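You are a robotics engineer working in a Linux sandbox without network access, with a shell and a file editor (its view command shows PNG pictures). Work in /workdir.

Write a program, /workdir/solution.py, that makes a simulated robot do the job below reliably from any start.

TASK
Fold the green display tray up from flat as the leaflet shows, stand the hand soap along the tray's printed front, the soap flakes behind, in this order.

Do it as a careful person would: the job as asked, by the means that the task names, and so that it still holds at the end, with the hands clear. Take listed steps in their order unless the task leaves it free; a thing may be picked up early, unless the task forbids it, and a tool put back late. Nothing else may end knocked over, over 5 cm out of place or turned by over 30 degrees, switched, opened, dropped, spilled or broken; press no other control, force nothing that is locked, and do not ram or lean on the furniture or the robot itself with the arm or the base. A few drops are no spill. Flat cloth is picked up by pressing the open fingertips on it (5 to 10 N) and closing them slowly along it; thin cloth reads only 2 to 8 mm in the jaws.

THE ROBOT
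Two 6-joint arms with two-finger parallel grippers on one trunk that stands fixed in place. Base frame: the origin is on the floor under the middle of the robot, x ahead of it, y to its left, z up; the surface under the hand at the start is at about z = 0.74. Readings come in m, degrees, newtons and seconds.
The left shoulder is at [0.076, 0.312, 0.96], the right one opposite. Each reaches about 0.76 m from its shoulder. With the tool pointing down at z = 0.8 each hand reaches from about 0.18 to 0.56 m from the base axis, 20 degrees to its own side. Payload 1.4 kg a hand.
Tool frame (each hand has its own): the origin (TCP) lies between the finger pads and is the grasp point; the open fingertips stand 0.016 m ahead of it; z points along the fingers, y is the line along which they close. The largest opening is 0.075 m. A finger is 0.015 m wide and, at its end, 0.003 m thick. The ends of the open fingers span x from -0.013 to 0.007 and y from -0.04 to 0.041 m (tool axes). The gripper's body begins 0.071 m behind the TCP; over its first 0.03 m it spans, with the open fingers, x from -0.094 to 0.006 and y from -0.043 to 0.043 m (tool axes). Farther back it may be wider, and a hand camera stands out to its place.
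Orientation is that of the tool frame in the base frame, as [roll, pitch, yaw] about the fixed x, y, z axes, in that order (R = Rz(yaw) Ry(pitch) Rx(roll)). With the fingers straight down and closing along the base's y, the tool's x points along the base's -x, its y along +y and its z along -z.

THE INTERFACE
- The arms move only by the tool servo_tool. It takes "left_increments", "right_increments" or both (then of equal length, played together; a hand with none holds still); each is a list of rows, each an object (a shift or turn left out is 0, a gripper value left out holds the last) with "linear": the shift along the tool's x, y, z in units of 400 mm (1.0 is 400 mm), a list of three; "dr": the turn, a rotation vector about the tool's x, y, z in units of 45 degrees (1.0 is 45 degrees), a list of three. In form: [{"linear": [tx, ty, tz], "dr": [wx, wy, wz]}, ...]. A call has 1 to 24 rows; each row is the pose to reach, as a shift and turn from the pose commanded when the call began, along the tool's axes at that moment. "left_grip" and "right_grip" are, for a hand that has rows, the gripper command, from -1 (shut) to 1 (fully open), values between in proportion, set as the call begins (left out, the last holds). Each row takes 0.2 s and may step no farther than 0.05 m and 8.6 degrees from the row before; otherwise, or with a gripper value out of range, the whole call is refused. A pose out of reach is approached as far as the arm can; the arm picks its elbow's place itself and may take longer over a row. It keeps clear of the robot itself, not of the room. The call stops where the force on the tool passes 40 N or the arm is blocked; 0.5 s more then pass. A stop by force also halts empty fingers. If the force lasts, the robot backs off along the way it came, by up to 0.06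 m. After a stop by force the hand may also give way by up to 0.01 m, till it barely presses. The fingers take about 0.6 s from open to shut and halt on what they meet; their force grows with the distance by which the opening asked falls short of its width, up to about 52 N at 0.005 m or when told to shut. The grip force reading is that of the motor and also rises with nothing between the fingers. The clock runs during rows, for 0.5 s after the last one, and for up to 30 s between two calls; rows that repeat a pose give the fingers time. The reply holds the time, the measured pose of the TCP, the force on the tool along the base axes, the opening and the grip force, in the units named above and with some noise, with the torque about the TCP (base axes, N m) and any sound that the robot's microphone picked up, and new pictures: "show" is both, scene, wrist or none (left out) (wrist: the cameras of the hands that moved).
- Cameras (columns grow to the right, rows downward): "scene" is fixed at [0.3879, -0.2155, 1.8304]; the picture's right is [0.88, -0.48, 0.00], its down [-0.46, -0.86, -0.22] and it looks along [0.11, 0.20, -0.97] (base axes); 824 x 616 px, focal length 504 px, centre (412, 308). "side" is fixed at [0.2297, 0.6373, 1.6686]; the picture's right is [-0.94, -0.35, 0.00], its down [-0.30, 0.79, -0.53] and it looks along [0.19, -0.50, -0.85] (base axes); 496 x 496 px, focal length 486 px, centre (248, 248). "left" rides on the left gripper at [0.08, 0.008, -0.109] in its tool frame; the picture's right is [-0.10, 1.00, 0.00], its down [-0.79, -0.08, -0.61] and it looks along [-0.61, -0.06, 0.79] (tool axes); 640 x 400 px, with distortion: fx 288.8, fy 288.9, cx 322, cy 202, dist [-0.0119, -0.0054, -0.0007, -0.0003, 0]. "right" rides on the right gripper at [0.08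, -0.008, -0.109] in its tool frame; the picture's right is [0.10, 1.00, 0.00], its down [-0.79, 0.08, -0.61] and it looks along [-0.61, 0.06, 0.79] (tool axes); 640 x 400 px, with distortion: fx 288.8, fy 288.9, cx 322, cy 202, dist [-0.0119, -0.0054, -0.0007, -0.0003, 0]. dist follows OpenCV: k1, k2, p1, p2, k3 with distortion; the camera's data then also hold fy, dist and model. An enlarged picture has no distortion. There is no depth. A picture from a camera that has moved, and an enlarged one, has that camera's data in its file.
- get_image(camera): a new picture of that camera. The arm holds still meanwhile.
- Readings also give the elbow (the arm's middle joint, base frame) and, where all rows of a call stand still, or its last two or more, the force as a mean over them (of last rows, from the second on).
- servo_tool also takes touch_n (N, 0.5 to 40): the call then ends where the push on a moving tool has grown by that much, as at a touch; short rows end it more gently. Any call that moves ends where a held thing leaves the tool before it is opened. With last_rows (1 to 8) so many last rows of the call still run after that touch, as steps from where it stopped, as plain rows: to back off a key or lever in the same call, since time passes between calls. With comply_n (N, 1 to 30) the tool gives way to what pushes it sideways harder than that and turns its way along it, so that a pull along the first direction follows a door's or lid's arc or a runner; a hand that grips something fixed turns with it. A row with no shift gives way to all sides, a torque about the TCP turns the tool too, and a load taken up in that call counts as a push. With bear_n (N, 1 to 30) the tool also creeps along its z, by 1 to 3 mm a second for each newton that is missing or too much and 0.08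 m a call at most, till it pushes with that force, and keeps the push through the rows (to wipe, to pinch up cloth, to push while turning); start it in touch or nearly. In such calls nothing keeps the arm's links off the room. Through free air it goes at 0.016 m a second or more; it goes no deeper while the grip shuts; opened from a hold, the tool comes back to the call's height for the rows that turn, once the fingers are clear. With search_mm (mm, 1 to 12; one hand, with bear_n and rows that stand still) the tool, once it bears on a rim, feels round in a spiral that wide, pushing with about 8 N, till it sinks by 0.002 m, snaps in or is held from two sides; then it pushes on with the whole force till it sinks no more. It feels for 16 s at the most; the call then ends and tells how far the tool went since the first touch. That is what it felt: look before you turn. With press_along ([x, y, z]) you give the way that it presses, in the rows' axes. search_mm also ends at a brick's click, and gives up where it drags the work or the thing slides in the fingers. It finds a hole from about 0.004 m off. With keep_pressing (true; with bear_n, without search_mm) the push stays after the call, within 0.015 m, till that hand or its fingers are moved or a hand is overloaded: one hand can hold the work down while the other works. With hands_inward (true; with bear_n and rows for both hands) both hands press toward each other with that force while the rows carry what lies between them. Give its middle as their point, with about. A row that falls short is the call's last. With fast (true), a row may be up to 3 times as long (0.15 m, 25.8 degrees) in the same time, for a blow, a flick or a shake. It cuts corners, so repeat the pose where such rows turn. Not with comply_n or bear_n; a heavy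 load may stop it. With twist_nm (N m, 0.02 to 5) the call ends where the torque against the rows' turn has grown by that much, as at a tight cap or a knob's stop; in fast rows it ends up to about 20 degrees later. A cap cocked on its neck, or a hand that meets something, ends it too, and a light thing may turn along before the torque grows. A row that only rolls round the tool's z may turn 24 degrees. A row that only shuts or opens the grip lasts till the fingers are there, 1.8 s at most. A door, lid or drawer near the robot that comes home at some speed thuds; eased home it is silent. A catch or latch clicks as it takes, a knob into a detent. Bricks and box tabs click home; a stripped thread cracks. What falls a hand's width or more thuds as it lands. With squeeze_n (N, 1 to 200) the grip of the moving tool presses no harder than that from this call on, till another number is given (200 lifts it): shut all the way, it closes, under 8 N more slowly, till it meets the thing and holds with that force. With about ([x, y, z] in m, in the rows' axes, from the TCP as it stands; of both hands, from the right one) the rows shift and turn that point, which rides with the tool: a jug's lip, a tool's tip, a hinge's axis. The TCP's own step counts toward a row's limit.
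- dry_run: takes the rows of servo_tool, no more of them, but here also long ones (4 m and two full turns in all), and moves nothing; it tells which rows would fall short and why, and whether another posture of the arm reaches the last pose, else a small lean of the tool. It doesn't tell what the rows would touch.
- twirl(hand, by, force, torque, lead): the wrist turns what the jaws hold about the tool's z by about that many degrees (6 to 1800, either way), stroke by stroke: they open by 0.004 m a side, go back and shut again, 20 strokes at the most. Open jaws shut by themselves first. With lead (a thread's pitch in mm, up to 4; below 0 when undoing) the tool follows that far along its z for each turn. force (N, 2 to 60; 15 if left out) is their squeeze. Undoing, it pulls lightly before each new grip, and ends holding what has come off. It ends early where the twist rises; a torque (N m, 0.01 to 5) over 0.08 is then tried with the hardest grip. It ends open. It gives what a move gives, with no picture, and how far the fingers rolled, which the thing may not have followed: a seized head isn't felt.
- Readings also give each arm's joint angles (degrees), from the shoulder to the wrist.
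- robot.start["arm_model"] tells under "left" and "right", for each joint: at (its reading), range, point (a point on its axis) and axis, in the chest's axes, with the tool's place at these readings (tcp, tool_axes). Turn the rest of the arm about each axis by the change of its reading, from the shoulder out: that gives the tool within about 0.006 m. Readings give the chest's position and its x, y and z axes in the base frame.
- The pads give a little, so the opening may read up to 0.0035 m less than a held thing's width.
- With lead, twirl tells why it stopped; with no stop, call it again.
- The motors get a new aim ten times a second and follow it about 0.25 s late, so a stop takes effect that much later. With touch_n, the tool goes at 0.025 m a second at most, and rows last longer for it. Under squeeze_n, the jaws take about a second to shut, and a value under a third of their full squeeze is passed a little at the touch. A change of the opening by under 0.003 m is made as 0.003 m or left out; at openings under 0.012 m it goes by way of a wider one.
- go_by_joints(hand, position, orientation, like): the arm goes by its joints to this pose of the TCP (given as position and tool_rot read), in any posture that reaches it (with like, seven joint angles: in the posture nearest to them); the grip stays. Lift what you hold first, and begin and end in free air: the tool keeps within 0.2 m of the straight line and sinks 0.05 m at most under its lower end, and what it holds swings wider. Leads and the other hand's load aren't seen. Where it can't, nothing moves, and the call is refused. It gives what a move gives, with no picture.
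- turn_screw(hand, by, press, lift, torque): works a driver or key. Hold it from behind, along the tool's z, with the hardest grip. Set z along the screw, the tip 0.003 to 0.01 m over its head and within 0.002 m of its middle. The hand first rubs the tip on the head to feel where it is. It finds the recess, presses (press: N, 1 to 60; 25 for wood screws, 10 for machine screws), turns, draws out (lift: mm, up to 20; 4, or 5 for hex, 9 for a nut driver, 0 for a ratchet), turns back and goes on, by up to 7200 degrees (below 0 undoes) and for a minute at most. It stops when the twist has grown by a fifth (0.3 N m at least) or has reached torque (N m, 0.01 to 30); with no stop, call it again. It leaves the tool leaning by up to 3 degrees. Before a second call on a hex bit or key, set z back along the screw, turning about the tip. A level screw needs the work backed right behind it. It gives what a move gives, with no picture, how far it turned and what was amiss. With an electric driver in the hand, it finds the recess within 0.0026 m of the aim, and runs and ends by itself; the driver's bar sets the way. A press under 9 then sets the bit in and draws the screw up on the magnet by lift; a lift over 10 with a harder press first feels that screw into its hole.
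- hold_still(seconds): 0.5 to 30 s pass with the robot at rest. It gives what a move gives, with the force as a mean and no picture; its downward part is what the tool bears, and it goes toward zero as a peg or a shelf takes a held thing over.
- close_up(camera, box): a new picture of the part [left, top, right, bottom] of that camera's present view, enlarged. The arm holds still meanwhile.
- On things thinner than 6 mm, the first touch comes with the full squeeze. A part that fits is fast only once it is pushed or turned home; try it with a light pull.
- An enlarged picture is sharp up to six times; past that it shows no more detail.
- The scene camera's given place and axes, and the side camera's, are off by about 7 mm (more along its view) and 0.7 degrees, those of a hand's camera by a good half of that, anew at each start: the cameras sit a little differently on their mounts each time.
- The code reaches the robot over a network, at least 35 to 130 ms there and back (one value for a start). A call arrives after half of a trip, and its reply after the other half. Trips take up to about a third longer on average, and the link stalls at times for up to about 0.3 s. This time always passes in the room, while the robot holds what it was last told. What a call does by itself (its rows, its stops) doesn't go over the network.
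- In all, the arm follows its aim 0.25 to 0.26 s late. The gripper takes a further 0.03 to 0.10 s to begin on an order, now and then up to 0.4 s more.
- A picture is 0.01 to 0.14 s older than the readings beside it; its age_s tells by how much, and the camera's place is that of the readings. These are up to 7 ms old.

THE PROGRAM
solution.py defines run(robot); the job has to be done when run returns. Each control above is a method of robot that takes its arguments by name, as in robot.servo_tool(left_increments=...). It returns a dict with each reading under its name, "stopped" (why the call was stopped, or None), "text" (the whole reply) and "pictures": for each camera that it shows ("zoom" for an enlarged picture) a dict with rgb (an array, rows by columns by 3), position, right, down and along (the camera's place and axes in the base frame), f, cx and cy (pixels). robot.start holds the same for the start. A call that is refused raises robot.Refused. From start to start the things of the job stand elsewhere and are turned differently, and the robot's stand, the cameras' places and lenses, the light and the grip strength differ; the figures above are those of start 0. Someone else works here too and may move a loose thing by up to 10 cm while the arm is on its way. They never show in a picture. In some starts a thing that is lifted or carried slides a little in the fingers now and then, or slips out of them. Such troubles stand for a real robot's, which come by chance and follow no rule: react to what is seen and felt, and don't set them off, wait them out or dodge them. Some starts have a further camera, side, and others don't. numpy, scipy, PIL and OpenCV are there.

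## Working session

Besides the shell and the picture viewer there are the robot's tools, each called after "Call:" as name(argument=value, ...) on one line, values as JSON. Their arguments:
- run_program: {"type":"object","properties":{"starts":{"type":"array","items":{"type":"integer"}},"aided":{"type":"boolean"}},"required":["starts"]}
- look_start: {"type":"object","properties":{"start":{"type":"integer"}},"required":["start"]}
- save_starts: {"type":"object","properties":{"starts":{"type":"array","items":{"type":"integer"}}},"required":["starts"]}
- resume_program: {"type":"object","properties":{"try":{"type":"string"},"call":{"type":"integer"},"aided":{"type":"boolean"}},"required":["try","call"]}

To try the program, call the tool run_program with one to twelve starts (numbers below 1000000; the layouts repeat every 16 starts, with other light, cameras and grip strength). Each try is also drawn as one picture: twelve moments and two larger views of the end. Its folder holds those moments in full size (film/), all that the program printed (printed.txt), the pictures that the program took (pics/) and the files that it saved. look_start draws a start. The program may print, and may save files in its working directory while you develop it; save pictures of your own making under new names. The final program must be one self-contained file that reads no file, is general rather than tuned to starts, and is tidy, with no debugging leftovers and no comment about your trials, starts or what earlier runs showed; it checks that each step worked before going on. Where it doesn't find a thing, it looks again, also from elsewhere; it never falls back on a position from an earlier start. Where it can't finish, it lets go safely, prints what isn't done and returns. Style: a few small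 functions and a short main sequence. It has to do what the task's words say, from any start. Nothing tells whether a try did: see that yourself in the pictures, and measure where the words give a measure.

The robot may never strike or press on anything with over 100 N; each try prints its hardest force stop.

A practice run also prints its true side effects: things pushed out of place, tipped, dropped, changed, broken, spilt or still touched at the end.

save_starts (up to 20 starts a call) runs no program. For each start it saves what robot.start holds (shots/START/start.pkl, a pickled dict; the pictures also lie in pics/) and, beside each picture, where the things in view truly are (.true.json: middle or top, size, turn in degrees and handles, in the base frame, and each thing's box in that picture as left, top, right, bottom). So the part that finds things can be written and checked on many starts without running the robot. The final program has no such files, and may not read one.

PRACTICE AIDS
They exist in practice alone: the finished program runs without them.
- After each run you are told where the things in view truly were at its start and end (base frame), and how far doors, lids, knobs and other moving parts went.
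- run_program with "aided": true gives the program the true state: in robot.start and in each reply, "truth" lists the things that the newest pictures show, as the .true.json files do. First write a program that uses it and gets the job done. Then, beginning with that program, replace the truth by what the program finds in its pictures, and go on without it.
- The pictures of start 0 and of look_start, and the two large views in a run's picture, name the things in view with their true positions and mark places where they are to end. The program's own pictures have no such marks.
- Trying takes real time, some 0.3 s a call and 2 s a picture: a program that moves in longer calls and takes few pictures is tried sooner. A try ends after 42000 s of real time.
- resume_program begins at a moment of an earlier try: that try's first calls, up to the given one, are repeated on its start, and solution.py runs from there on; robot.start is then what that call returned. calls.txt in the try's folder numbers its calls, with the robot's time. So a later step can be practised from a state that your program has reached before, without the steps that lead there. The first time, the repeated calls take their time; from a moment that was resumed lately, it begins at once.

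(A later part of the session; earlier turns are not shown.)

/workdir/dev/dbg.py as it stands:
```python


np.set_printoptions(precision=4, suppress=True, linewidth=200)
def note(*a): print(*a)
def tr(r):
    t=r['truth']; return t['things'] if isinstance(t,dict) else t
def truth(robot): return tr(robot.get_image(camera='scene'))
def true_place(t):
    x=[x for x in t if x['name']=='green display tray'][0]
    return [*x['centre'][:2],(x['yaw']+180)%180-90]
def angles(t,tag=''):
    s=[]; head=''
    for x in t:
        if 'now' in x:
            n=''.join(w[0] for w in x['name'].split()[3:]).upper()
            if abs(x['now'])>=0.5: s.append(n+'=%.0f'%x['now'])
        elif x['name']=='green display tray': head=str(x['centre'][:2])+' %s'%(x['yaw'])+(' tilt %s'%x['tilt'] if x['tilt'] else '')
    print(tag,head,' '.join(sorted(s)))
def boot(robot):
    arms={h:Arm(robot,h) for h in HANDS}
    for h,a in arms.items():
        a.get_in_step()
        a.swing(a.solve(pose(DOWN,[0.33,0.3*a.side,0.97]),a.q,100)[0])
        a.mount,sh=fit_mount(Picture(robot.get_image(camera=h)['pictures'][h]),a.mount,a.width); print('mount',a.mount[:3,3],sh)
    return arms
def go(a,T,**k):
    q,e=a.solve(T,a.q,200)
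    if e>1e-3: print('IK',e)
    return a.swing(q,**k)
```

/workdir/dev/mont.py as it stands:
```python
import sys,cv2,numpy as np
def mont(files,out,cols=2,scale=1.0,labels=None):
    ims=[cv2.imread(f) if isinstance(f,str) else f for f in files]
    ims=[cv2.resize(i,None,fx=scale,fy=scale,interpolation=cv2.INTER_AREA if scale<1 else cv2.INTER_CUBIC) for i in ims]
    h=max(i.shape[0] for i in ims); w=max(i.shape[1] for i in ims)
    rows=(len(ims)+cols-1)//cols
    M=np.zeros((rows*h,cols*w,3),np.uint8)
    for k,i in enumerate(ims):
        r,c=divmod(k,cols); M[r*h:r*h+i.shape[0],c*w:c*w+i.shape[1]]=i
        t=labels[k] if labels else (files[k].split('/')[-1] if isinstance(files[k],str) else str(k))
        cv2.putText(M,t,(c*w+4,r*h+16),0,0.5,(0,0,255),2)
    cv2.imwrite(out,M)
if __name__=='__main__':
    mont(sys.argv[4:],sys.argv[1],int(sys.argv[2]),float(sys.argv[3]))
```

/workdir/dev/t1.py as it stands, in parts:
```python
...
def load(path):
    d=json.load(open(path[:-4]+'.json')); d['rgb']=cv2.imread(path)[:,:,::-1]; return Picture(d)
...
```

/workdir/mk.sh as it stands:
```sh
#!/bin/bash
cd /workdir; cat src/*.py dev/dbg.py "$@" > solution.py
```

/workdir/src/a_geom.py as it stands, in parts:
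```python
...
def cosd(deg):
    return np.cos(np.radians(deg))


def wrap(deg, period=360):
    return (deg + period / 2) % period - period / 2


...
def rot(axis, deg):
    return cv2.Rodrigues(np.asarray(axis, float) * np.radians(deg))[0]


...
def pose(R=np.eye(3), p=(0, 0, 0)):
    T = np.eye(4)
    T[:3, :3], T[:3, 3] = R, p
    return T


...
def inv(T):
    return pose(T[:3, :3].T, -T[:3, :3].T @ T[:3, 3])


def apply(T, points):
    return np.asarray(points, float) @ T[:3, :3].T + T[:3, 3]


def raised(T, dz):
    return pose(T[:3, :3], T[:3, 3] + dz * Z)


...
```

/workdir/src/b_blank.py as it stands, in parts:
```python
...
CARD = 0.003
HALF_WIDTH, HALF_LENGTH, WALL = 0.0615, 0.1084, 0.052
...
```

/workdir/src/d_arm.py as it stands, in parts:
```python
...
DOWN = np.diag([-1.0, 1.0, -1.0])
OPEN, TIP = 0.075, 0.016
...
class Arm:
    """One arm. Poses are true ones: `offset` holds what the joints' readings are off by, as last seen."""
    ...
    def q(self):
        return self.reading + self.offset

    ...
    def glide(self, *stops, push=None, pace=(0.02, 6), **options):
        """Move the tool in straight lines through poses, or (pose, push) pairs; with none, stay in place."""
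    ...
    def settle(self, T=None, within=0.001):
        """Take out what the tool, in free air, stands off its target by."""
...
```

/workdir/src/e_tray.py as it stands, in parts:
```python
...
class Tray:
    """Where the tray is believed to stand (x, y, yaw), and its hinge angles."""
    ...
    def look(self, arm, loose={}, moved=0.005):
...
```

Call:
run_program(starts=[9])

```text
start 9: the program crashed; ended at 6 s after 6 calls; force stops 0; side effects: none; picture: runs/028_start9/film.png
truly, at the start (base frame, m): green display tray middle [0.363, 0.035, 0.741], turned -83.0 degrees; hand soap box middle [0.301, 0.449, 0.78], turned 45.0 degrees; hand soap box middle [0.436, 0.372, 0.78], turned 161.0 degrees; hand soap box middle [0.543, 0.295, 0.78], turned -22.0 degrees; soap flakes box middle [0.421, -0.271, 0.802], turned 110.0 degrees; soap flakes box middle [0.526, -0.168, 0.802], turned -174.0 degrees; green display tray right inner wall middle [0.386, -0.158, 0.741], turned to 0.0 degrees (shut 90.0, open 0.0); green display tray left inner wall middle [0.341, 0.227, 0.741], turned to 0.0 degrees (shut 90.0, open 0.0); green display tray right wall top middle [0.383, -0.129, 0.741], turned to 0.0 degrees (shut 90.0, open 0.0); green display tray right front ear middle [0.293, -0.107, 0.741], turned to 0.0 degrees (shut 90.0, open 0.0); green display tray left wall top middle [0.344, 0.198, 0.741], turned to 0.0 degrees (shut 90.0, open 0.0); green display tray right outer wall middle [0.379, -0.1, 0.741], turned to 0.0 degrees (shut 90.0, open 0.0); green display tray left outer wall middle [0.348, 0.169, 0.741], turned to 0.0 degrees (shut 90.0, open 0.0)
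truly, at the end (base frame, m): green display tray middle [0.363, 0.035, 0.741], turned -83.0 degrees; hand soap box middle [0.301, 0.449, 0.78], turned 45.0 degrees; hand soap box middle [0.436, 0.372, 0.78], turned 161.0 degrees; hand soap box middle [0.543, 0.295, 0.78], turned -22.0 degrees; soap flakes box middle [0.421, -0.271, 0.802], turned 110.0 degrees; soap flakes box middle [0.526, -0.168, 0.802], turned -174.0 degrees; green display tray left inner wall middle [0.341, 0.227, 0.741], turned to 0.0 degrees (shut 90.0, open 0.0); green display tray left wall top middle [0.344, 0.198, 0.741], turned to 0.0 degrees (shut 90.0, open 0.0); green display tray left outer wall middle [0.348, 0.169, 0.741], turned to 0.0 degrees (shut 90.0, open 0.0); green display tray right inner wall middle [0.386, -0.158, 0.741], turned to 0.0 degrees (shut 90.0, open 0.0); green display tray left front ear middle [0.262, 0.156, 0.741], turned to 0.0 degrees (shut 90.0, open 0.0); green display tray left back ear middle [0.434, 0.176, 0.741], turned to 0.0 degrees (shut 90.0, open 0.0); green display tray right wall top middle [0.383, -0.129, 0.741], turned to 0.0 degrees (shut 90.0, open 0.0); green display tray right front ear middle [0.293, -0.107, 0.741], turned to 0.0 degrees (shut 90.0, open 0.0); green display tray right outer wall middle [0.379, -0.1, 0.741], turned to 0.0 degrees (shut 90.0, open 0.0); green display tray right back ear middle [0.465, -0.087, 0.741], turned to 0.0 degrees (shut 90.0, open 0.0)
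truly, parts that move: green display tray right inner wall turns from 90 (shut) to 0 (open) degrees: 0 at the start, 0 to 0 on the way, 0 at the end; green display tray left inner wall turns from 90 (shut) to 0 (open) degrees: 0 at the start, 0 to 0 on the way, 0 at the end; green display tray right wall top turns from 90 (shut) to 0 (open) degrees: 0 at the start, 0 to 0 on the way, 0 at the end; green display tray right front ear turns from 90 (shut) to 0 (open) degrees: 0 at the start, 0 to 0 on the way, 0 at the end; green display tray left wall top turns from 90 (shut) to 0 (open) degrees: 0 at the start, 0 to 0 on the way, 0 at the end; green display tray right outer wall turns from 90 (shut) to 0 (open) degrees: 0 at the start, 0 to 0 on the way, 0 at the end; green display tray left outer wall turns from 90 (shut) to 0 (open) degrees: 0 at the start, 0 to 0 on the way, 0 at the end; green display tray left front ear turns from 90 (shut) to 0 (open) degrees: 0 at the start, 0 to 0 on the way, 0 at the end
mount [ 0.0852  0.0127 -0.1173] 1.0
mount [ 0.0748 -0.0086 -0.107 ] 1.0
Traceback (most recent call last):
  File "solution.py", line 570, in run
    arms=boot(robot); tray=Tray(true_place(tr(robot.start)))
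                                           ~~^^^^^^^^^^^^^
  File "solution.py", line 545, in tr
    t=r['truth']; return t['things'] if isinstance(t,dict) else t
      ~^^^^^^^^^
KeyError: 'truth'
```

```bash
cd /workdir && cat > src/f_fold.py <<'EOF'


# ---------------------------------------------------------------- folding

def rocked(hinge, way, inset, lean, width=OPEN, lift=0.0):
    """The tool astride a hinge: one fingertip `inset` inside it, the hand leaning inward about that fingertip."""
    R = rot(Y, -lean) @ np.c_[way * Y, way * X, -Z]
    return hinge @ pose(R, (-inset, 0, lift) - R @ (0, -way * width / 2, TIP))


def stroke(arm, hinge, way, inset, span, top, squeeze, narrowest=0.02, show=lambda tag: None):
    """Pin the card with one fingertip, catch the flap's edge with the other and rock the hand to bend the crease."""
    def at(lean, width=OPEN, lift=0.0):
        return rocked(hinge, way, inset, lean, width, lift)

    press = -21 * Z
    arm.settle(at(-2, lift=0.012), 0.002)
    arm.glide(at(-2), (at(-2), press), pace=(0.004, 6)); show('down')
    arm.glide(at(-2, inset + span), hold=5, grip=narrowest, squeeze_n=squeeze); show('sq')
    for lean in np.linspace(0, top, 4)[1:]:
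        arm.glide(at(lean, arm.width - 0.002), pace=(0.02, 2.5)); show('%.0f' % lean)
    arm.glide(at(top / 2), push=-15 * Z, pace=(0.02, 4), grip=OPEN, squeeze_n=200)
    arm.glide((at(-2), -3 * Z), (at(-2, lift=0.012), 0))
EOF
cat > dev/x3.py <<'EOF'
def shower(robot,a,H,way):
    def show(tag):
        T=inv(H)@a.T; p=apply(T,[0,way*a.width/2,0.016]); q=apply(T,[0,-way*a.width/2,0.016])
        print('  %s out %.0f,%.0f in %.0f,%.0f phi %.1f pitch %.1f w %.1f'%(tag,p[0]*1000,p[2]*1000,q[0]*1000,q[2]*1000,np.degrees(np.arcsin(T[0,2])),np.degrees(np.arcsin(T[1,2])),a.width*1000),end=' ')
        angles(truth(robot))
    return show
def run(robot):
    arms=boot(robot); tray=Tray(true_place(tr(robot.start)))
    for h,s in (('right',-1),('left',1)):
        a=arms[h]; c=a.side; way=c*s; name=('wall',s)
        def hinge(): return tray.T@pose(np.c_[s*X,s*Y,Z],(s*HALF_WIDTH,0.02*c,CARD))
        go(a,rocked(hinge(),way,0.016,0,lift=0.11)); tray.look(a)
        a.glide(rocked(hinge(),way,0.016,0,lift=0.05)); tray.look(a)
        for k in range(8):
            th=tray.angles[name]
            if th>70: break
            i=min(0.045,OPEN-WALL*cosd(th)-0.007)
            print('stroke',k,'i %.3f'%i)
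            stroke(a,hinge(),way,i,WALL*cosd(th),20 if th<4 else 30,12 if th<4 else 9,show=shower(robot,a,hinge(),way))
            tray.angles[name]+=12
            tray.look(a,{name:15}); angles(truth(robot))
        a.glide(raised(a.target,0.1)); tray.look(a,{name:15}); go(a,pose(DOWN,[0.33,0.3*a.side,0.97]))
EOF
./mk.sh dev/x3.py
```

```text
(no output)
```

Call:
run_program(starts=[9], aided=true)

```text
start 9: the program ran to its end; ended at 238 s after 239 calls; force stops 2, the hardest at 40 N; side effects: none; picture: runs/029_start9/film.png
truly, at the start (base frame, m): green display tray middle [0.363, 0.035, 0.741], turned -83.0 degrees; hand soap box middle [0.301, 0.449, 0.78], turned 45.0 degrees; hand soap box middle [0.436, 0.372, 0.78], turned 161.0 degrees; hand soap box middle [0.543, 0.295, 0.78], turned -22.0 degrees; soap flakes box middle [0.421, -0.271, 0.802], turned 110.0 degrees; soap flakes box middle [0.526, -0.168, 0.802], turned -174.0 degrees; green display tray right inner wall middle [0.386, -0.158, 0.741], turned to 0.0 degrees (shut 90.0, open 0.0); green display tray left inner wall middle [0.341, 0.227, 0.741], turned to 0.0 degrees (shut 90.0, open 0.0); green display tray right wall top middle [0.383, -0.129, 0.741], turned to 0.0 degrees (shut 90.0, open 0.0); green display tray right front ear middle [0.293, -0.107, 0.741], turned to 0.0 degrees (shut 90.0, open 0.0); green display tray left wall top middle [0.344, 0.198, 0.741], turned to 0.0 degrees (shut 90.0, open 0.0); green display tray right outer wall middle [0.379, -0.1, 0.741], turned to 0.0 degrees (shut 90.0, open 0.0); green display tray left outer wall middle [0.348, 0.169, 0.741], turned to 0.0 degrees (shut 90.0, open 0.0)
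truly, at the end (base frame, m): green display tray middle [0.401, 0.023, 0.741], turned -84.0 degrees; hand soap box middle [0.301, 0.449, 0.78], turned 45.0 degrees; hand soap box middle [0.436, 0.372, 0.78], turned 161.0 degrees; hand soap box middle [0.543, 0.295, 0.78], turned -22.0 degrees; soap flakes box middle [0.421, -0.271, 0.802], turned 110.0 degrees; soap flakes box middle [0.527, -0.168, 0.802], turned -175.0 degrees; green display tray left inner wall middle [0.379, 0.216, 0.742], turned to -0.0 degrees (shut 90.0, open 0.0); green display tray left wall top middle [0.383, 0.186, 0.742], turned to -0.0 degrees (shut 90.0, open 0.0); green display tray right inner wall middle [0.422, -0.171, 0.742], turned to 0.0 degrees (shut 90.0, open 0.0); green display tray left front ear middle [0.302, 0.145, 0.752], turned to -0.0 degrees (shut 90.0, open 0.0); green display tray left outer wall middle [0.386, 0.157, 0.742], turned to 0.2 degrees (shut 90.0, open 0.0); green display tray right front ear middle [0.331, -0.118, 0.752], turned to 0.1 degrees (shut 90.0, open 0.0); green display tray right wall top middle [0.418, -0.141, 0.742], turned to 0.0 degrees (shut 90.0, open 0.0); green display tray left back ear middle [0.472, 0.163, 0.742], turned to 0.1 degrees (shut 90.0, open 0.0); green display tray right outer wall middle [0.415, -0.112, 0.742], turned to 0.2 degrees (shut 90.0, open 0.0); green display tray right back ear middle [0.501, -0.099, 0.742], turned to 0.1 degrees (shut 90.0, open 0.0)
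truly, parts that move: green display tray right inner wall turns from 90 (shut) to 0 (open) degrees: 0 at the start, 0 to 0 on the way, 0 at the end; green display tray left inner wall turns from 90 (shut) to 0 (open) degrees: 0 at the start, 0 to 0 on the way, -0 at the end; green display tray right wall top turns from 90 (shut) to 0 (open) degrees: 0 at the start, 0 to 0 on the way, 0 at the end; green display tray right front ear turns from 90 (shut) to 0 (open) degrees: 0 at the start, 0 to 0.1 on the way, 0.1 at the end; green display tray left wall top turns from 90 (shut) to 0 (open) degrees: 0 at the start, 0 to 0 on the way, -0 at the end; green display tray right outer wall turns from 90 (shut) to 0 (open) degrees: 0 at the start, 0 to 3.1 on the way, 0.2 at the end; green display tray left outer wall turns from 90 (shut) to 0 (open) degrees: 0 at the start, 0 to 1.8 on the way, 0.2 at the end; green display tray left front ear turns from 90 (shut) to 0 (open) degrees: 0 at the start, 0 to 0 on the way, -0 at the end
 0.033] -85.0 FW=26
  20 out -1,-8 in -19,-14 phi 18.5 pitch -0.7 w 18.9  [0.404, 0.033] -85.0 FW=26
  30 out -3,-8 in -19,-17 phi 27.8 pitch -1.1 w 18.6  [0.404, 0.033] -85.0 FW=26
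look l dq [ 0.1  0.6  1.   1.9 -5.4  0.6] tray [380.2  23.5] 5.3 [18.1] [4.7] 0.89
 [0.402, 0.031] -85.0 FW=26
stroke 4 i 0.019
  down out 48,-14 in -26,-10 phi -3.3 pitch 0.6 w 74.2  [0.402, 0.031] -85.0 FW=26
  sq out 23,-12 in -22,-8 phi -5.3 pitch -0.7 w 44.8  [0.403, 0.031] -85.0 FW=26
  10 out 0,-9 in -22,-12 phi 6.4 pitch -0.7 w 22.1  [0.403, 0.031] -85.0 FW=26
  20 out -3,-8 in -22,-15 phi 18.0 pitch -0.6 w 20.2  [0.403, 0.031] -85.0 FW=26
  30 out -5,-8 in -23,-17 phi 27.4 pitch -1.4 w 19.8  [0.403, 0.031] -85.0 FW=26
look l dq [ 0.1  0.7  1.1  2.  -5.4  0.4] tray [379.6  22.3] 5.3 [19.7] [4.3] 0.88
 [0.402, 0.029] -84.0 FW=26
stroke 5 i 0.019
  down out 50,-14 in -24,-9 phi -3.3 pitch 0.6 w 74.2  [0.402, 0.029] -84.0 FW=26
  sq out 20,-13 in -21,-9 phi -5.7 pitch -0.4 w 40.6  [0.403, 0.029] -85.0 FW=26
  10 out -1,-10 in -21,-13 phi 7.0 pitch -0.7 w 19.8  [0.403, 0.029] -85.0 FW=26
  20 out -3,-10 in -21,-16 phi 18.0 pitch -0.9 w 19.5  [0.403, 0.029] -85.0 FW=26
  30 out -6,-9 in -23,-18 phi 27.0 pitch -1.4 w 19.2  [0.402, 0.028] -85.0 FW=26
look l dq [-0.   0.7  1.1  2.  -5.5  0.1] tray [377.7  21.3] 5.4 [19.7] [4.3] 0.87
 [0.399, 0.026] -84.0 FW=26
stroke 6 i 0.019
  down out 47,-14 in -27,-9 phi -3.9 pitch 0.3 w 74.6  [0.399, 0.026] -84.0 FW=26
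  sq out 24,-13 in -25,-8 phi -5.8 pitch -0.8 w 49.3  [0.4, 0.026] -84.0 FW=26
  10 out -2,-10 in -23,-12 phi 5.9 pitch -0.6 w 21.4  [0.4, 0.026] -84.0 FW=26
  20 out -4,-9 in -24,-16 phi 17.8 pitch -1.0 w 20.8  [0.4, 0.026] -84.0 FW=26
  30 out -6,-9 in -24,-19 phi 27.4 pitch -1.3 w 20.5  [0.4, 0.026] -84.0 FW=26
look l dq [-0.1  0.7  1.1  2.  -5.6 -0.2] tray [376.5  20.5] 5.5 [20.5] [4.2] 0.88
 [0.398, 0.025] -84.0 FW=26
stroke 7 i 0.019
  down out 47,-15 in -27,-9 phi -4.3 pitch 0.6 w 74.6  [0.398, 0.025] -84.0 FW=26
  sq out 24,-13 in -25,-9 phi -5.6 pitch -0.6 w 49.9  [0.399, 0.025] -84.0 FW=26
  10 out -4,-10 in -24,-12 phi 5.5 pitch -0.2 w 20.5  [0.4, 0.024] -84.0 FW=26
  20 out -6,-10 in -25,-16 phi 17.6 pitch -0.4 w 20.2  [0.4, 0.024] -84.0 FW=26
  30 out -8,-10 in -25,-19 phi 27.2 pitch -1.0 w 19.8  [0.4, 0.024] -84.0 FW=26
look l dq [-0.1  0.8  1.2  2.2 -5.8 -0.4] tray [377.2  19.2] 5.5 [23.6] [3.6] 0.95
 [0.401, 0.023] -84.0 FW=26
look l dq [-0.2  1.   1.3  0.4 -4.8 -0.4] tray [378.7  16.5] 5.3 [-9.8] [5.1] 0.77
```

```bash
cd /workdir && head -90 runs/029_start9/printed.txt; ls runs/029_start9/pics | head -50 | tr '\n' ' '
```

```text
mount [ 0.0852  0.0127 -0.1173] 1.0
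mount [ 0.0749 -0.0086 -0.107 ] 1.0
look r dq [-0.   0.3  0.2  0.4  2.4  0.1] tray [361.5  34.2] 7.1 [] [] 0.97
look r dq [-0.   0.3  0.2  0.6  2.6  0.1] tray [360.8  33.3] 7.2 [] [] 0.89
stroke 0 i 0.016
  down out 62,-7 in -13,-5 phi -1.3 pitch 0.5 w 74.9  [0.363, 0.035] -83.0 
  sq out 55,-6 in -11,-5 phi -1.4 pitch 1.1 w 65.9  [0.361, 0.034] -83.0 
  7 out 53,2 in -12,-5 phi 5.8 pitch 2.7 w 65.6  [0.361, 0.034] -83.0 FW=9
  13 out 51,9 in -13,-5 phi 12.5 pitch 2.5 w 65.0  [0.361, 0.034] -83.0 FW=18
  20 out 29,9 in -13,-5 phi 17.9 pitch 1.7 w 43.5  [0.361, 0.034] -83.0 FW=4
look r dq [-0.1  0.4  0.2  0.4  2.5 -0.1] tray [359.4  32.7] 7.2 [12.6] [14.9] 1.00
 [0.36, 0.034] -83.0 FW=4
stroke 1 i 0.017
  down out 62,-8 in -13,-6 phi -1.3 pitch 0.7 w 74.9  [0.36, 0.034] -83.0 FW=4
  sq out 55,-7 in -12,-6 phi -1.4 pitch 1.4 w 66.9  [0.359, 0.034] -83.0 FW=4
  10 out 52,5 in -13,-6 phi 9.2 pitch 2.4 w 66.2  [0.359, 0.034] -83.0 FW=15
  20 out 48,16 in -13,-6 phi 19.5 pitch 2.4 w 64.0  [0.359, 0.034] -83.0 FW=28
  30 out 41,24 in -11,-6 phi 30.0 pitch 2.6 w 60.2  [0.359, 0.034] -83.0 FW=40
look r dq [-0.1  0.5  0.2  0.2  2.6 -0.2] tray [357.6  31.3] 7.3 [20.9] [13.8] 0.92
 [0.359, 0.034] -83.0 FW=16
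stroke 2 i 0.019
  down out 58,-8 in -16,-6 phi -1.6 pitch 0.1 w 74.6  [0.359, 0.034] -83.0 FW=16
  sq out 53,-8 in -13,-7 phi -1.3 pitch 1.1 w 65.6  [0.356, 0.033] -83.0 FW=16
  10 out 50,4 in -12,-7 phi 9.6 pitch 2.3 w 62.7  [0.356, 0.033] -83.0 FW=30
  20 out 44,14 in -12,-7 phi 20.3 pitch 2.3 w 59.5  [0.356, 0.033] -83.0 FW=44
  30 out 37,20 in -9,-7 phi 31.0 pitch 2.2 w 53.1  [0.358, 0.034] -83.0 FW=54
look r dq [-0.1  0.6  0.2  0.2  2.6 -0.3] tray [356.7  31.2] 7.2 [29.8] [10.5] 1.00
 [0.358, 0.034] -83.0 FW=24
stroke 3 i 0.023
stop right stopped in row 7 (right hand): the force on the tool passed its limit at 40 N (the readings are from after the stop); the commanded pose is now the measured one []
  down out 51,-6 in -23,-4 phi -1.9 pitch -0.1 w 74.9  [0.358, 0.034] -83.0 FW=24
  sq out 36,-4 in -15,-3 phi -1.9 pitch 0.2 w 50.9  [0.367, 0.034] -83.0 FW=24
  10 out 9,12 in -20,8 phi 8.2 pitch -1.1 w 28.5  [0.393, 0.041] -85.0 FW=36
  20 out 1,19 in -25,10 phi 18.9 pitch -1.1 w 27.8  [0.397, 0.042] -85.0 FW=46
ik miss 0.005
  30 out -6,24 in -31,11 phi 27.8 pitch -1.5 w 27.8  [0.4, 0.045] -85.0 FW=52
look r dq [-0.1  0.8  0.6  0.7  0.8 -0.3] tray [359.2  33.1] 7.0 [58.2] [4.7] 0.80
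 [0.387, 0.034] -84.0 FW=21 LOW=0 ROW=0
stroke 4 i 0.041
  down out 42,-12 in -33,-12 phi 0.0 pitch -0.3 w 74.2  [0.387, 0.034] -84.0 FW=21 LOW=0 ROW=0
  sq out 33,-11 in -28,-12 phi 0.3 pitch 0.7 w 61.1  [0.384, 0.034] -84.0 FW=21 LOW=0 ROW=0
  10 out 29,0 in -27,-11 phi 11.4 pitch 2.0 w 57.9  [0.384, 0.034] -84.0 FW=35 LOW=0 ROW=0
  20 out 23,10 in -25,-10 phi 21.9 pitch 2.2 w 52.2  [0.385, 0.034] -84.0 FW=47 ROW=0
ik miss 0.042
stop right stopped in row 6 (right hand): the force on the tool passed its limit at 40 N (the readings are from after the stop); the commanded pose is now the measured one []
  30 out 8,17 in -34,-5 phi 27.8 pitch 0.4 w 47.7  [0.402, 0.042] -85.0 FW=48
look r dq [-0.   1.   0.8  0.7 -1.  -0.9] tray [360.4  34.6] 6.5 [75.7] [4.] 0.80
 [0.402, 0.037] -86.0 FW=26
look r dq [ 0.2  0.8  0.6  1.5 -1.3 -1.4] tray [363.1  31.2] 6.3 [59.] [2.7] 0.73
look l dq [ 0.5  0.8  0.9  0.6 -4.   1.9] tray [376.8  35.3] 5.5 [] [] 0.79
look l dq [ 0.3  0.3  0.8  1.5 -4.2  1.7] tray [381.7  28.4] 5.1 [] [] 0.85
stroke 0 i 0.016
  down out 53,-11 in -21,-7 phi -3.7 pitch -0.0 w 74.6  [0.402, 0.037] -86.0 FW=26
  sq out 38,-9 in -18,-5 phi -4.1 pitch -0.6 w 56.3  [0.402, 0.037] -86.0 FW=26
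  7 out 15,-6 in -17,-8 phi 3.6 pitch -0.6 w 32.3  [0.403, 0.037] -85.0 FW=26
  13 out 1,-6 in -16,-10 phi 11.4 pitch -0.6 w 18.2  [0.403, 0.037] -85.0 FW=26
  20 out 1,-6 in -18,-12 phi 18.7 pitch -0.6 w 20.2  [0.403, 0.037] -85.0 FW=26
look l dq [ 0.3  0.2  0.8  1.9 -4.5  1.3] tray [382.1  27.7] 5.3 [13.7] [8.2] 0.83
 [0.402, 0.037] -85.0 FW=26
stroke 1 i 0.017
  down out 49,-11 in -25,-6 phi -4.0 pitch 1.4 w 74.6  [0.402, 0.037] -85.0 FW=26
  sq out 37,-9 in -22,-5 phi -4.5 pitch 0.7 w 58.9  [0.403, 0.037] -85.0 FW=26
  10 out 6,-5 in -21,-8 phi 5.7 pitch 0.2 w 27.5  [0.403, 0.036] -85.0 FW=26
  20 out -3,-5 in -22,-11 phi 17.4 pitch -0.1 w 20.2  [0.404, 0.036] -85.0 FW=26
  30 out -5,-5 in -22,-14 phi 27.8 pitch -0.3 w 19.8  [0.404, 0.036] -85.0 FW=26
look l dq [ 0.3  0.4  0.9  2.  -4.8  1.2] tray [382.3  26.2] 5.2 [16.5] [5.8] 0.88
 [0.404, 0.035] -85.0 FW=26
stroke 2 i 0.018
  down out 51,-11 in -23,-7 phi -3.1 pitch 0.5 w 74.2  [0.404, 0.035] -85.0 FW=26
  sq out 25,-10 in -20,-6 phi -4.9 pitch -0.4 w 44.2  [0.404, 0.035] -85.0 FW=26
  10 out 0,-7 in -19,-10 phi 6.9 pitch -0.5 w 19.8  [0.405, 0.035] -85.0 FW=26
  20 out -3,-7 in -21,-13 phi 18.3 pitch -0.9 w 19.2  [0.405, 0.035] -85.0 FW=26
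  30 out -4,-7 in -20,-16 phi 27.8 pitch -1.3 w 18.9  [0.405, 0.035] -85.0 FW=26
look l dq [ 0.2  0.5  1.   2.  -5.1  0.9] tray [381.2  25.3] 5.3 [16.3] [5.5] 0.87
 [0.403, 0.033] -85.0 FW=26
stroke 3 i 0.018
  down out 52,-12 in -22,-8 phi -3.0 pitch 0.4 w 74.2  [0.403, 0.033] -85.0 FW=26
  sq out 20,-11 in -18,-7 phi -5.2 pitch -0.4 w 38.4  [0.404, 0.033] -85.0 FW=26
  10 out 1,-9 in -18,-11 phi 7.5 pitch -0.7 w 19.5  [0.404, 0.033] -85.0 FW=26
  20 out -1,-8 in -19,-14 phi 18.5 pitch -0.7 w 18.9  [0.404, 0.033] -85.0 FW=26
  30 out -3,-8 in -19,-17 phi 27.8 pitch -1.1 w 18.6  [0.404, 0.033] -85.0 FW=26
look l dq [ 0.1  0.6  1.   1.9 -5.4  0.6] tray [380.2  23.5] 5.3 [18.1] [4.7] 0.89
 [0.402, 0.031] -85.0 FW=26
stroke 4 i 0.019
  down out 48,-14 in -26,-10 phi -3.3 pitch 0.6 w 74.2  [0.402, 0.031] -85.0 FW=26
  sq out 23,-12 in -22,-8 phi -5.3 pitch -0.7 w 44.8  [0.403, 0.031] -85.0 FW=26
  10 out 0,-9 in -22,-12 phi 6.4 pitch -0.7 w 22.1  [0.403, 0.031] -85.0 FW=26
  20 out -3,-8 in -22,-15 phi 18.0 pitch -0.6 w 20.2  [0.403, 0.031] -85.0 FW=26
  30 out -5,-8 in -23,-17 phi 27.4 pitch -1.4 w 19.8  [0.403, 0.031] -85.0 FW=26
look l dq [ 0.1  0.7  1.1  2.  -5.4  0.4] tray [379.6  22.3] 5.3 [19.7] [4.3] 0.88
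000_left.json 000_left.png 000_right.json 000_right.png 000_scene.json 000_scene.png 000_side.json 000_side.png 003_left.json 003_left.png 007_right.json 007_right.png 009_right.json 009_right.png 012_right.json 012_right.png 018_scene.json 018_scene.png 020_scene.json 020_scene.png 022_scene.json 022_scene.png 024_scene.json 024_scene.png 026_scene.json 026_scene.png 029_right.json 029_right.png 030_scene.json 030_scene.png 033_scene.json 033_scene.png 035_scene.json 035_scene.png 037_scene.json 037_scene.png 039_scene.json 039_scene.png 041_scene.json 041_scene.png 044_right.json 044_right.png 045_scene.json 045_scene.png 050_scene.json 050_scene.png 052_scene.json 052_scene.png 054_scene.json 054_scene.png 
```

```bash
cd /workdir && ls runs/029_start9/pics/*_right.png runs/029_start9/pics/*_left.png | xargs -n1 basename | tr '\n' ' '; cd runs/029_start9/pics; python3 ../../../dev/mont.py /workdir/v/a.png 3 0.8 009_right.png 012_right.png 029_right.png 044_right.png 06[0-9]_right.png 07[0-9]_right.png 09[0-9]_right.png 10[0-9]_left.png 2>&1 | tail -1
```

```text
000_left.png 000_right.png 003_left.png 007_right.png 009_right.png 012_right.png 029_right.png 044_right.png 061_right.png 077_right.png 096_right.png 099_right.png 103_left.png 106_left.png 121_left.png 139_left.png 157_left.png 173_left.png 189_left.png 207_left.png 225_left.png 241_left.png 244_left.png 
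```

View /workdir/v/a.png

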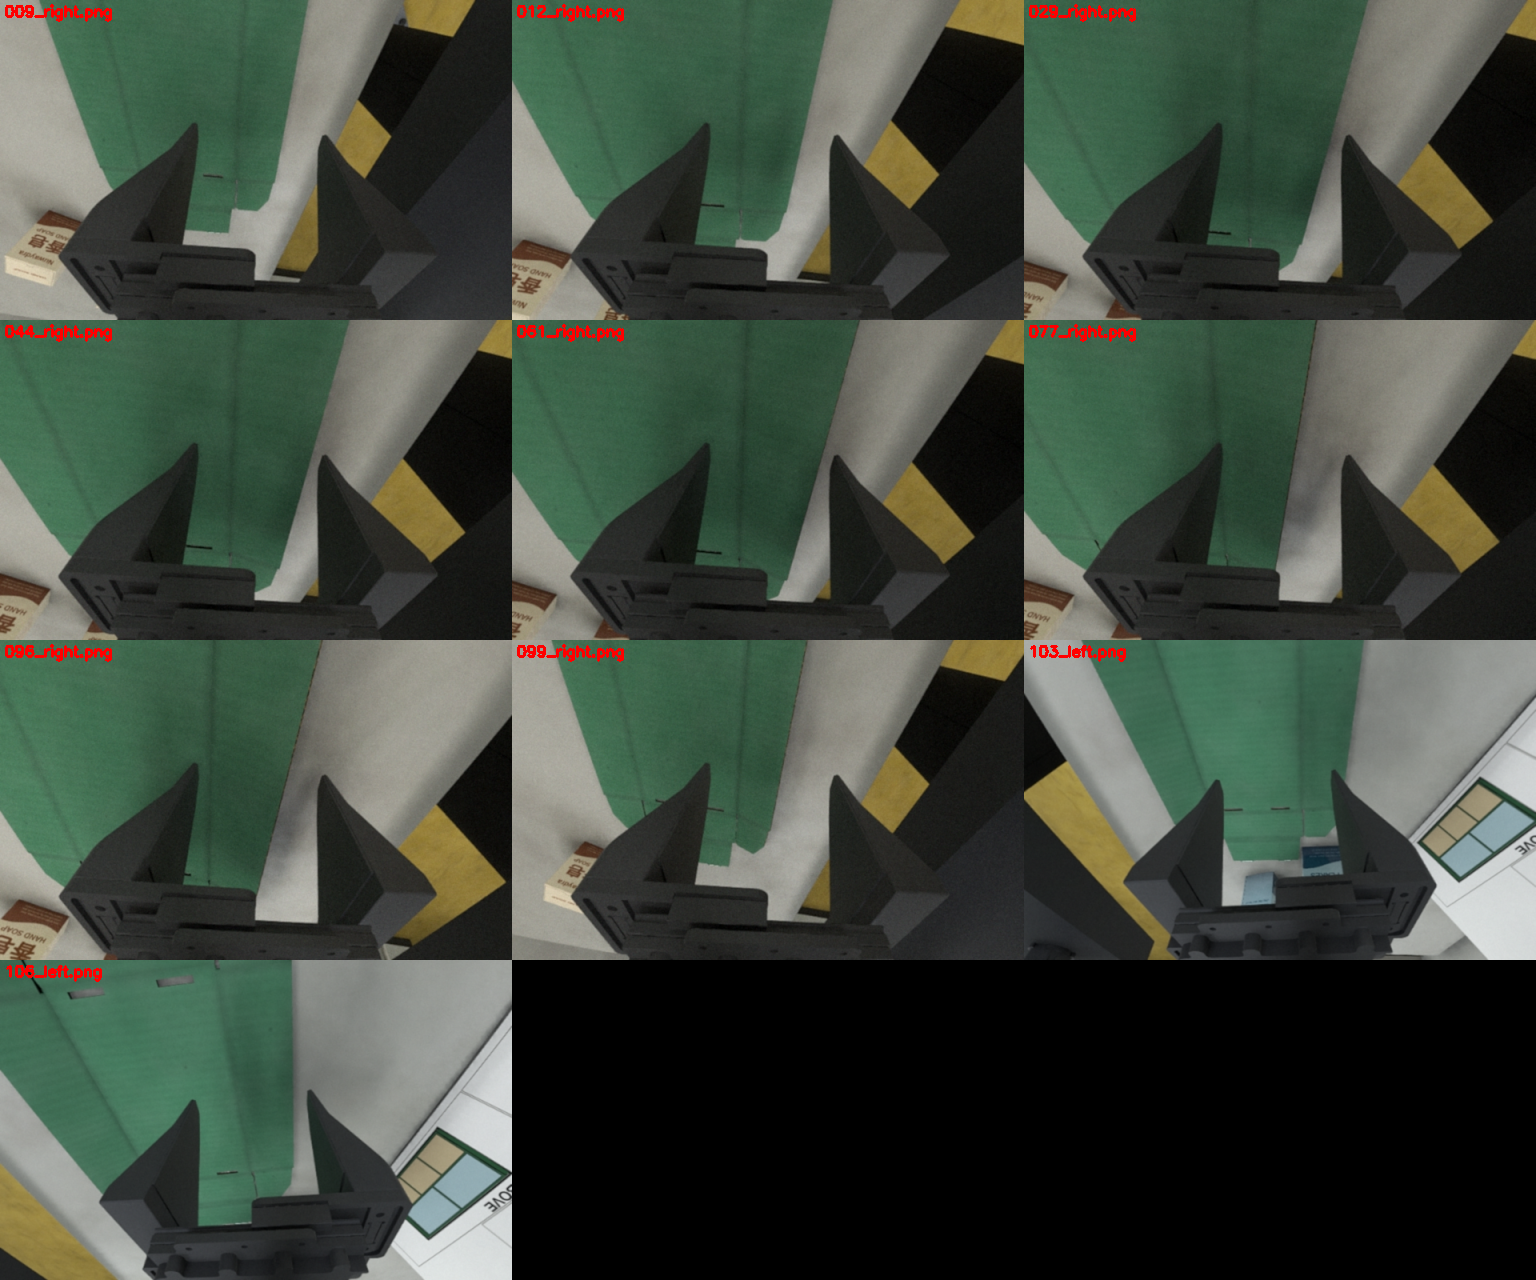

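```bash
cd /workdir && cat >> dev/dbg.py <<'EOF'
import pickle,os
class Counted:
    def __init__(s,robot,n=0): s.__dict__.update(r=robot,n=n,start=robot.start,Refused=robot.Refused)
    def __getattr__(s,name):
        f=getattr(s.r,name)
        def call(**k):
            s.n+=1; return f(**k)
        return call
def checkpoint(robot,tag,arms,tray):
    st=dict(n=robot.n,arms={h:{k:v for k,v in a.__dict__.items() if k not in('robot','reply')} for h,a in arms.items()},tray=tray.__dict__)
    pickle.dump(st,open(tag+'.pkl','wb')); print('CHECKPOINT',tag,robot.n)
def restore(robot,path):
    st=pickle.load(open('/workdir/runs/'+path+'.pkl','rb')); robot=Counted(robot,st['n']); arms={}
    for h,d in st['arms'].items():
        a=arms[h]=Arm.__new__(Arm); a.__dict__.update(d); a.robot=robot
    tray=Tray.__new__(Tray); tray.__dict__.update(st['tray'])
    return robot,arms,tray
def flapname(n,front):
    """front: the sign of the front wall in my frame; seen from the front, left is +y when front=-1"""
    w=n.split()[3:]; s={'front':front,'back':-front}; e={'left':-front,'right':front}
    if w[0] in s: return ('wall',s[w[0]])
    if w[-1]=='ear': return ('ear',s[w[1]],e[w[0]])
    return ({'outer':'outer','wall':'top','inner':'inner'}[w[1]],e[w[0]])
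def cheat(robot,tray,tag='',cams=('scene',)):
    t=[x for c in cams for x in tr(robot.get_image(camera=c))]
    t=list({x['name']:x for x in t}.values())
    for x in t:
        if x['name']=='green display tray':
            y=x['yaw']+90; front=-1 if abs(wrap(y-tray.place[2]))<90 else 1
            tray.place=np.array([*x['centre'][:2],tray.place[2]+wrap(y-tray.place[2],180)]); tray.front=front
    for x in t:
        if 'now' in x: tray.angles[flapname(x['name'],tray.front)]=x['now']
    angles(t,tag)
def calibrate(robot,arms,tray):
    for h,a in arms.items():
        c=a.side
        for R,p in ((DOWN,(0,0.08*c,0.2)),(np.c_[c*Y,c*X,-Z],(0.05,0.05*c,0.12)),(np.c_[c*Y,c*X,-Z],(-0.05,0.1*c,0.1)),(DOWN,(0.03,0.12*c,0.1))):
            go(a,tray.T@pose(R,p)); tray.look(a,moved=0.0001)
        a.glide(raised(a.target,0.1)); home(a)
def home(a): go(a,pose(DOWN,[0.33,0.3*a.side,0.97]))
def shower(robot,a,H,way,tray):
    def show(tag):
        T=inv(H)@a.T; p=apply(T,[0,way*a.width/2,0.016]); q=apply(T,[0,-way*a.width/2,0.016])
        cheat(robot,tray,'  %s out %.0f,%.0f in %.0f,%.0f phi %.1f pitch %.1f w %.1f F%s'%(tag,p[0]*1000,p[2]*1000,q[0]*1000,q[2]*1000,np.degrees(np.arcsin(T[0,2])),np.degrees(np.arcsin(T[1,2])),a.width*1000,a.force.round(0)))
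    return show
EOF
sed -i 's/press = -21 \* Z/press = -16 * Z/' src/f_fold.py
cat > dev/x4.py <<'EOF'
def run(robot):
    robot=Counted(robot)
    arms=boot(robot); tray=Tray(true_place(tr(robot.start))); calibrate(robot,arms,tray); checkpoint(robot,'cal',arms,tray)
    for h,s in (('right',-1),('left',1)):
        a=arms[h]; c=a.side; way=c*s; name=('wall',s)
        def hinge(): return tray.T@pose(np.c_[s*X,s*Y,Z],(s*HALF_WIDTH,0.02*c,CARD))
        go(a,rocked(hinge(),way,0.016,0,lift=0.11))
        for k in range(9):
            th=tray.angles[name]
            if th>72: break
            i=min(0.045,OPEN-WALL*cosd(th)-0.007)
            print('stroke',k,'i %.3f'%i)
            stroke(a,hinge(),way,i,WALL*cosd(th),20 if th<3 else 30,10 if th<3 else 8,show=shower(robot,a,hinge(),way,tray))
            cheat(robot,tray,'',('scene',h))
        a.glide(raised(a.target,0.1)); home(a); cheat(robot,tray,'',('scene','side')); checkpoint(robot,'wall'+h,arms,tray)
EOF
./mk.sh dev/x4.py
```

```text
(no output)
```

Call:
run_program(starts=[9], aided=true)

```text
start 9: the program ran to its end; ended at 359 s after 351 calls; force stops 4, the hardest at 47 N; side effects: none; picture: runs/030_start9/film.png
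truly, at the start (base frame, m): green display tray middle [0.363, 0.035, 0.741], turned -83.0 degrees; hand soap box middle [0.301, 0.449, 0.78], turned 45.0 degrees; hand soap box middle [0.436, 0.372, 0.78], turned 161.0 degrees; hand soap box middle [0.543, 0.295, 0.78], turned -22.0 degrees; soap flakes box middle [0.421, -0.271, 0.802], turned 110.0 degrees; soap flakes box middle [0.526, -0.168, 0.802], turned -174.0 degrees; green display tray right inner wall middle [0.386, -0.158, 0.741], turned to 0.0 degrees (shut 90.0, open 0.0); green display tray left inner wall middle [0.341, 0.227, 0.741], turned to 0.0 degrees (shut 90.0, open 0.0); green display tray right wall top middle [0.383, -0.129, 0.741], turned to 0.0 degrees (shut 90.0, open 0.0); green display tray right front ear middle [0.293, -0.107, 0.741], turned to 0.0 degrees (shut 90.0, open 0.0); green display tray left wall top middle [0.344, 0.198, 0.741], turned to 0.0 degrees (shut 90.0, open 0.0); green display tray right outer wall middle [0.379, -0.1, 0.741], turned to 0.0 degrees (shut 90.0, open 0.0); green display tray left outer wall middle [0.348, 0.169, 0.741], turned to 0.0 degrees (shut 90.0, open 0.0)
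truly, at the end (base frame, m): green display tray middle [0.455, 0.057, 0.742], turned -108.0 degrees; hand soap box middle [0.301, 0.449, 0.78], turned 45.0 degrees; hand soap box middle [0.436, 0.372, 0.78], turned 161.0 degrees; hand soap box middle [0.543, 0.296, 0.78], turned -21.0 degrees; soap flakes box middle [0.421, -0.271, 0.802], turned 110.0 degrees; soap flakes box middle [0.537, -0.174, 0.802], turned -179.0 degrees; green display tray left front ear middle [0.424, 0.205, 0.763], turned to -0.0 degrees (shut 90.0, open 0.0); green display tray right inner wall middle [0.397, -0.128, 0.742], turned to -0.0 degrees (shut 90.0, open 0.0); green display tray left inner wall middle [0.514, 0.242, 0.742], turned to -0.0 degrees (shut 90.0, open 0.0); green display tray left wall top middle [0.505, 0.214, 0.742], turned to -0.0 degrees (shut 90.0, open 0.0); green display tray left outer wall middle [0.496, 0.186, 0.742], turned to 0.0 degrees (shut 90.0, open 0.0); green display tray front wall middle [0.384, 0.079, 0.764], turned to 59.5 degrees (shut 90.0, open 0.0); green display tray right wall top middle [0.405, -0.1, 0.742], turned to 0.0 degrees (shut 90.0, open 0.0); green display tray right front ear middle [0.344, -0.047, 0.763], turned to -0.0 degrees (shut 90.0, open 0.0); green display tray right outer wall middle [0.414, -0.072, 0.742], turned to 0.0 degrees (shut 90.0, open 0.0); green display tray right back ear middle [0.498, -0.095, 0.742], turned to 1.2 degrees (shut 90.0, open 0.0)
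truly, parts that move: green display tray right inner wall turns from 90 (shut) to 0 (open) degrees: 0 at the start, 0 to 0 on the way, -0 at the end; green display tray left inner wall turns from 90 (shut) to 0 (open) degrees: 0 at the start, 0 to 0 on the way, -0 at the end; green display tray right wall top turns from 90 (shut) to 0 (open) degrees: 0 at the start, 0 to 0 on the way, 0 at the end; green display tray right front ear turns from 90 (shut) to 0 (open) degrees: 0 at the start, 0 to 0 on the way, -0 at the end; green display tray left wall top turns from 90 (shut) to 0 (open) degrees: 0 at the start, 0 to 0 on the way, -0 at the end; green display tray right outer wall turns from 90 (shut) to 0 (open) degrees: 0 at the start, 0 to 0.3 on the way, 0 at the end; green display tray left outer wall turns from 90 (shut) to 0 (open) degrees: 0 at the start, 0 to 0.3 on the way, 0 at the end; green display tray left front ear turns from 90 (shut) to 0 (open) degrees: 0 at the start, 0 to 0 on the way, -0 at the end
08.0 FW=60
  13 out -16,0 in -37,-2 phi 6.4 pitch 1.7 w 21.8 F[-1. -1. 20.] [0.471, 0.048] -108.0 FW=60
  20 out -20,3 in -38,-2 phi 15.4 pitch 1.5 w 18.6 F[ 1. -2. 22.] [0.471, 0.048] -108.0 FW=60
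ik miss 0.036
ik miss 0.036
 [0.464, 0.051] -108.0 FW=60
stroke 6 i 0.016
ik miss 0.033
ik miss 0.03
ik miss 0.03
  down out 27,-6 in -48,-5 phi -0.5 pitch -0.7 w 74.6 F[ 1. -2. 26.] [0.463, 0.051] -108.0 FW=60 LBE=1 RBE=1
ik miss 0.028
  sq out 20,-2 in -41,-2 phi -0.2 pitch -0.9 w 60.8 F[ 4. -3. 20.] [0.463, 0.051] -108.0 FW=60 LBE=1 RBE=1
  7 out 3,-2 in -38,-2 phi 0.5 pitch 1.0 w 41.0 F[ 4. -2. 21.] [0.464, 0.051] -108.0 FW=60 LBE=1 RBE=1
  13 out -18,0 in -38,-2 phi 7.2 pitch 1.2 w 20.2 F[ 2. -2. 21.] [0.465, 0.051] -108.0 FW=60 LBE=1 RBE=1
  20 out -20,3 in -39,-2 phi 15.8 pitch 1.2 w 19.8 F[-0. -1. 22.] [0.465, 0.051] -108.0 FW=60 LBE=1 RBE=1
ik miss 0.03
ik miss 0.03
 [0.461, 0.053] -108.0 FW=60 LBE=1 RBE=1
stroke 7 i 0.016
ik miss 0.026
ik miss 0.027
ik miss 0.027
stop left stopped in row 4 (left hand): the force on the tool passed its limit at 40 N (the readings are from after the stop); the commanded pose is now the measured one []
  down out 40,3 in -35,2 phi 0.8 pitch -0.7 w 74.9 F[ 4. -2.  0.] [0.461, 0.053] -108.0 FW=60 LBE=1 RBE=1
ik miss 0.025
  sq out 22,2 in -28,2 phi 0.4 pitch -0.5 w 50.6 F[ 3. -2. -2.] [0.46, 0.053] -108.0 FW=60 LBE=1 RBE=1
  7 out 17,6 in -3,3 phi 6.8 pitch 0.7 w 20.8 F[ 9. -6. -2.] [0.465, 0.052] -108.0 FW=60 LBE=1 RBE=1
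  13 out 0,8 in -20,3 phi 13.1 pitch 1.0 w 20.8 F[ 7. -5. -1.] [0.462, 0.053] -108.0 FW=60 LBE=1 RBE=1
  20 out 2,11 in -18,4 phi 20.3 pitch 0.5 w 20.8 F[ 6. -4. -2.] [0.462, 0.053] -108.0 FW=60 LBE=1 RBE=1
ik miss 0.027
ik miss 0.026
 [0.454, 0.057] -108.0 FW=60 LBE=1 RBE=1
stroke 8 i 0.016
ik miss 0.019
ik miss 0.021
ik miss 0.021
  down out 41,-4 in -34,-3 phi -0.3 pitch -0.8 w 74.9 F[-4.  1. 23.] [0.453, 0.057] -108.0 FW=60 LBE=1 RBE=1
ik miss 0.018
  sq out 38,-5 in -35,-4 phi -0.6 pitch -0.7 w 73.3 F[ 3. -3. 21.] [0.453, 0.057] -108.0 FW=60 LBE=1 RBE=1
  7 out 6,-2 in -29,-2 phi 0.2 pitch 0.4 w 35.5 F[-3.  2. 17.] [0.456, 0.056] -108.0 FW=60 LBE=1 RBE=1
  13 out -7,2 in -28,-2 phi 9.6 pitch -0.1 w 21.4 F[ 3. -2. 18.] [0.457, 0.056] -108.0 FW=60 LBE=1 RBE=1
  20 out -9,5 in -30,-2 phi 17.7 pitch -0.2 w 21.1 F[ 2. -1. 17.] [0.457, 0.056] -108.0 FW=60 LBE=1 RBE=1
ik miss 0.023
ik miss 0.023
 [0.455, 0.057] -108.0 FW=60 LBE=1 RBE=1
ik miss 0.047
 [0.455, 0.057] -108.0 FW=60 RBE=1
CHECKPOINT wallleft 351
```

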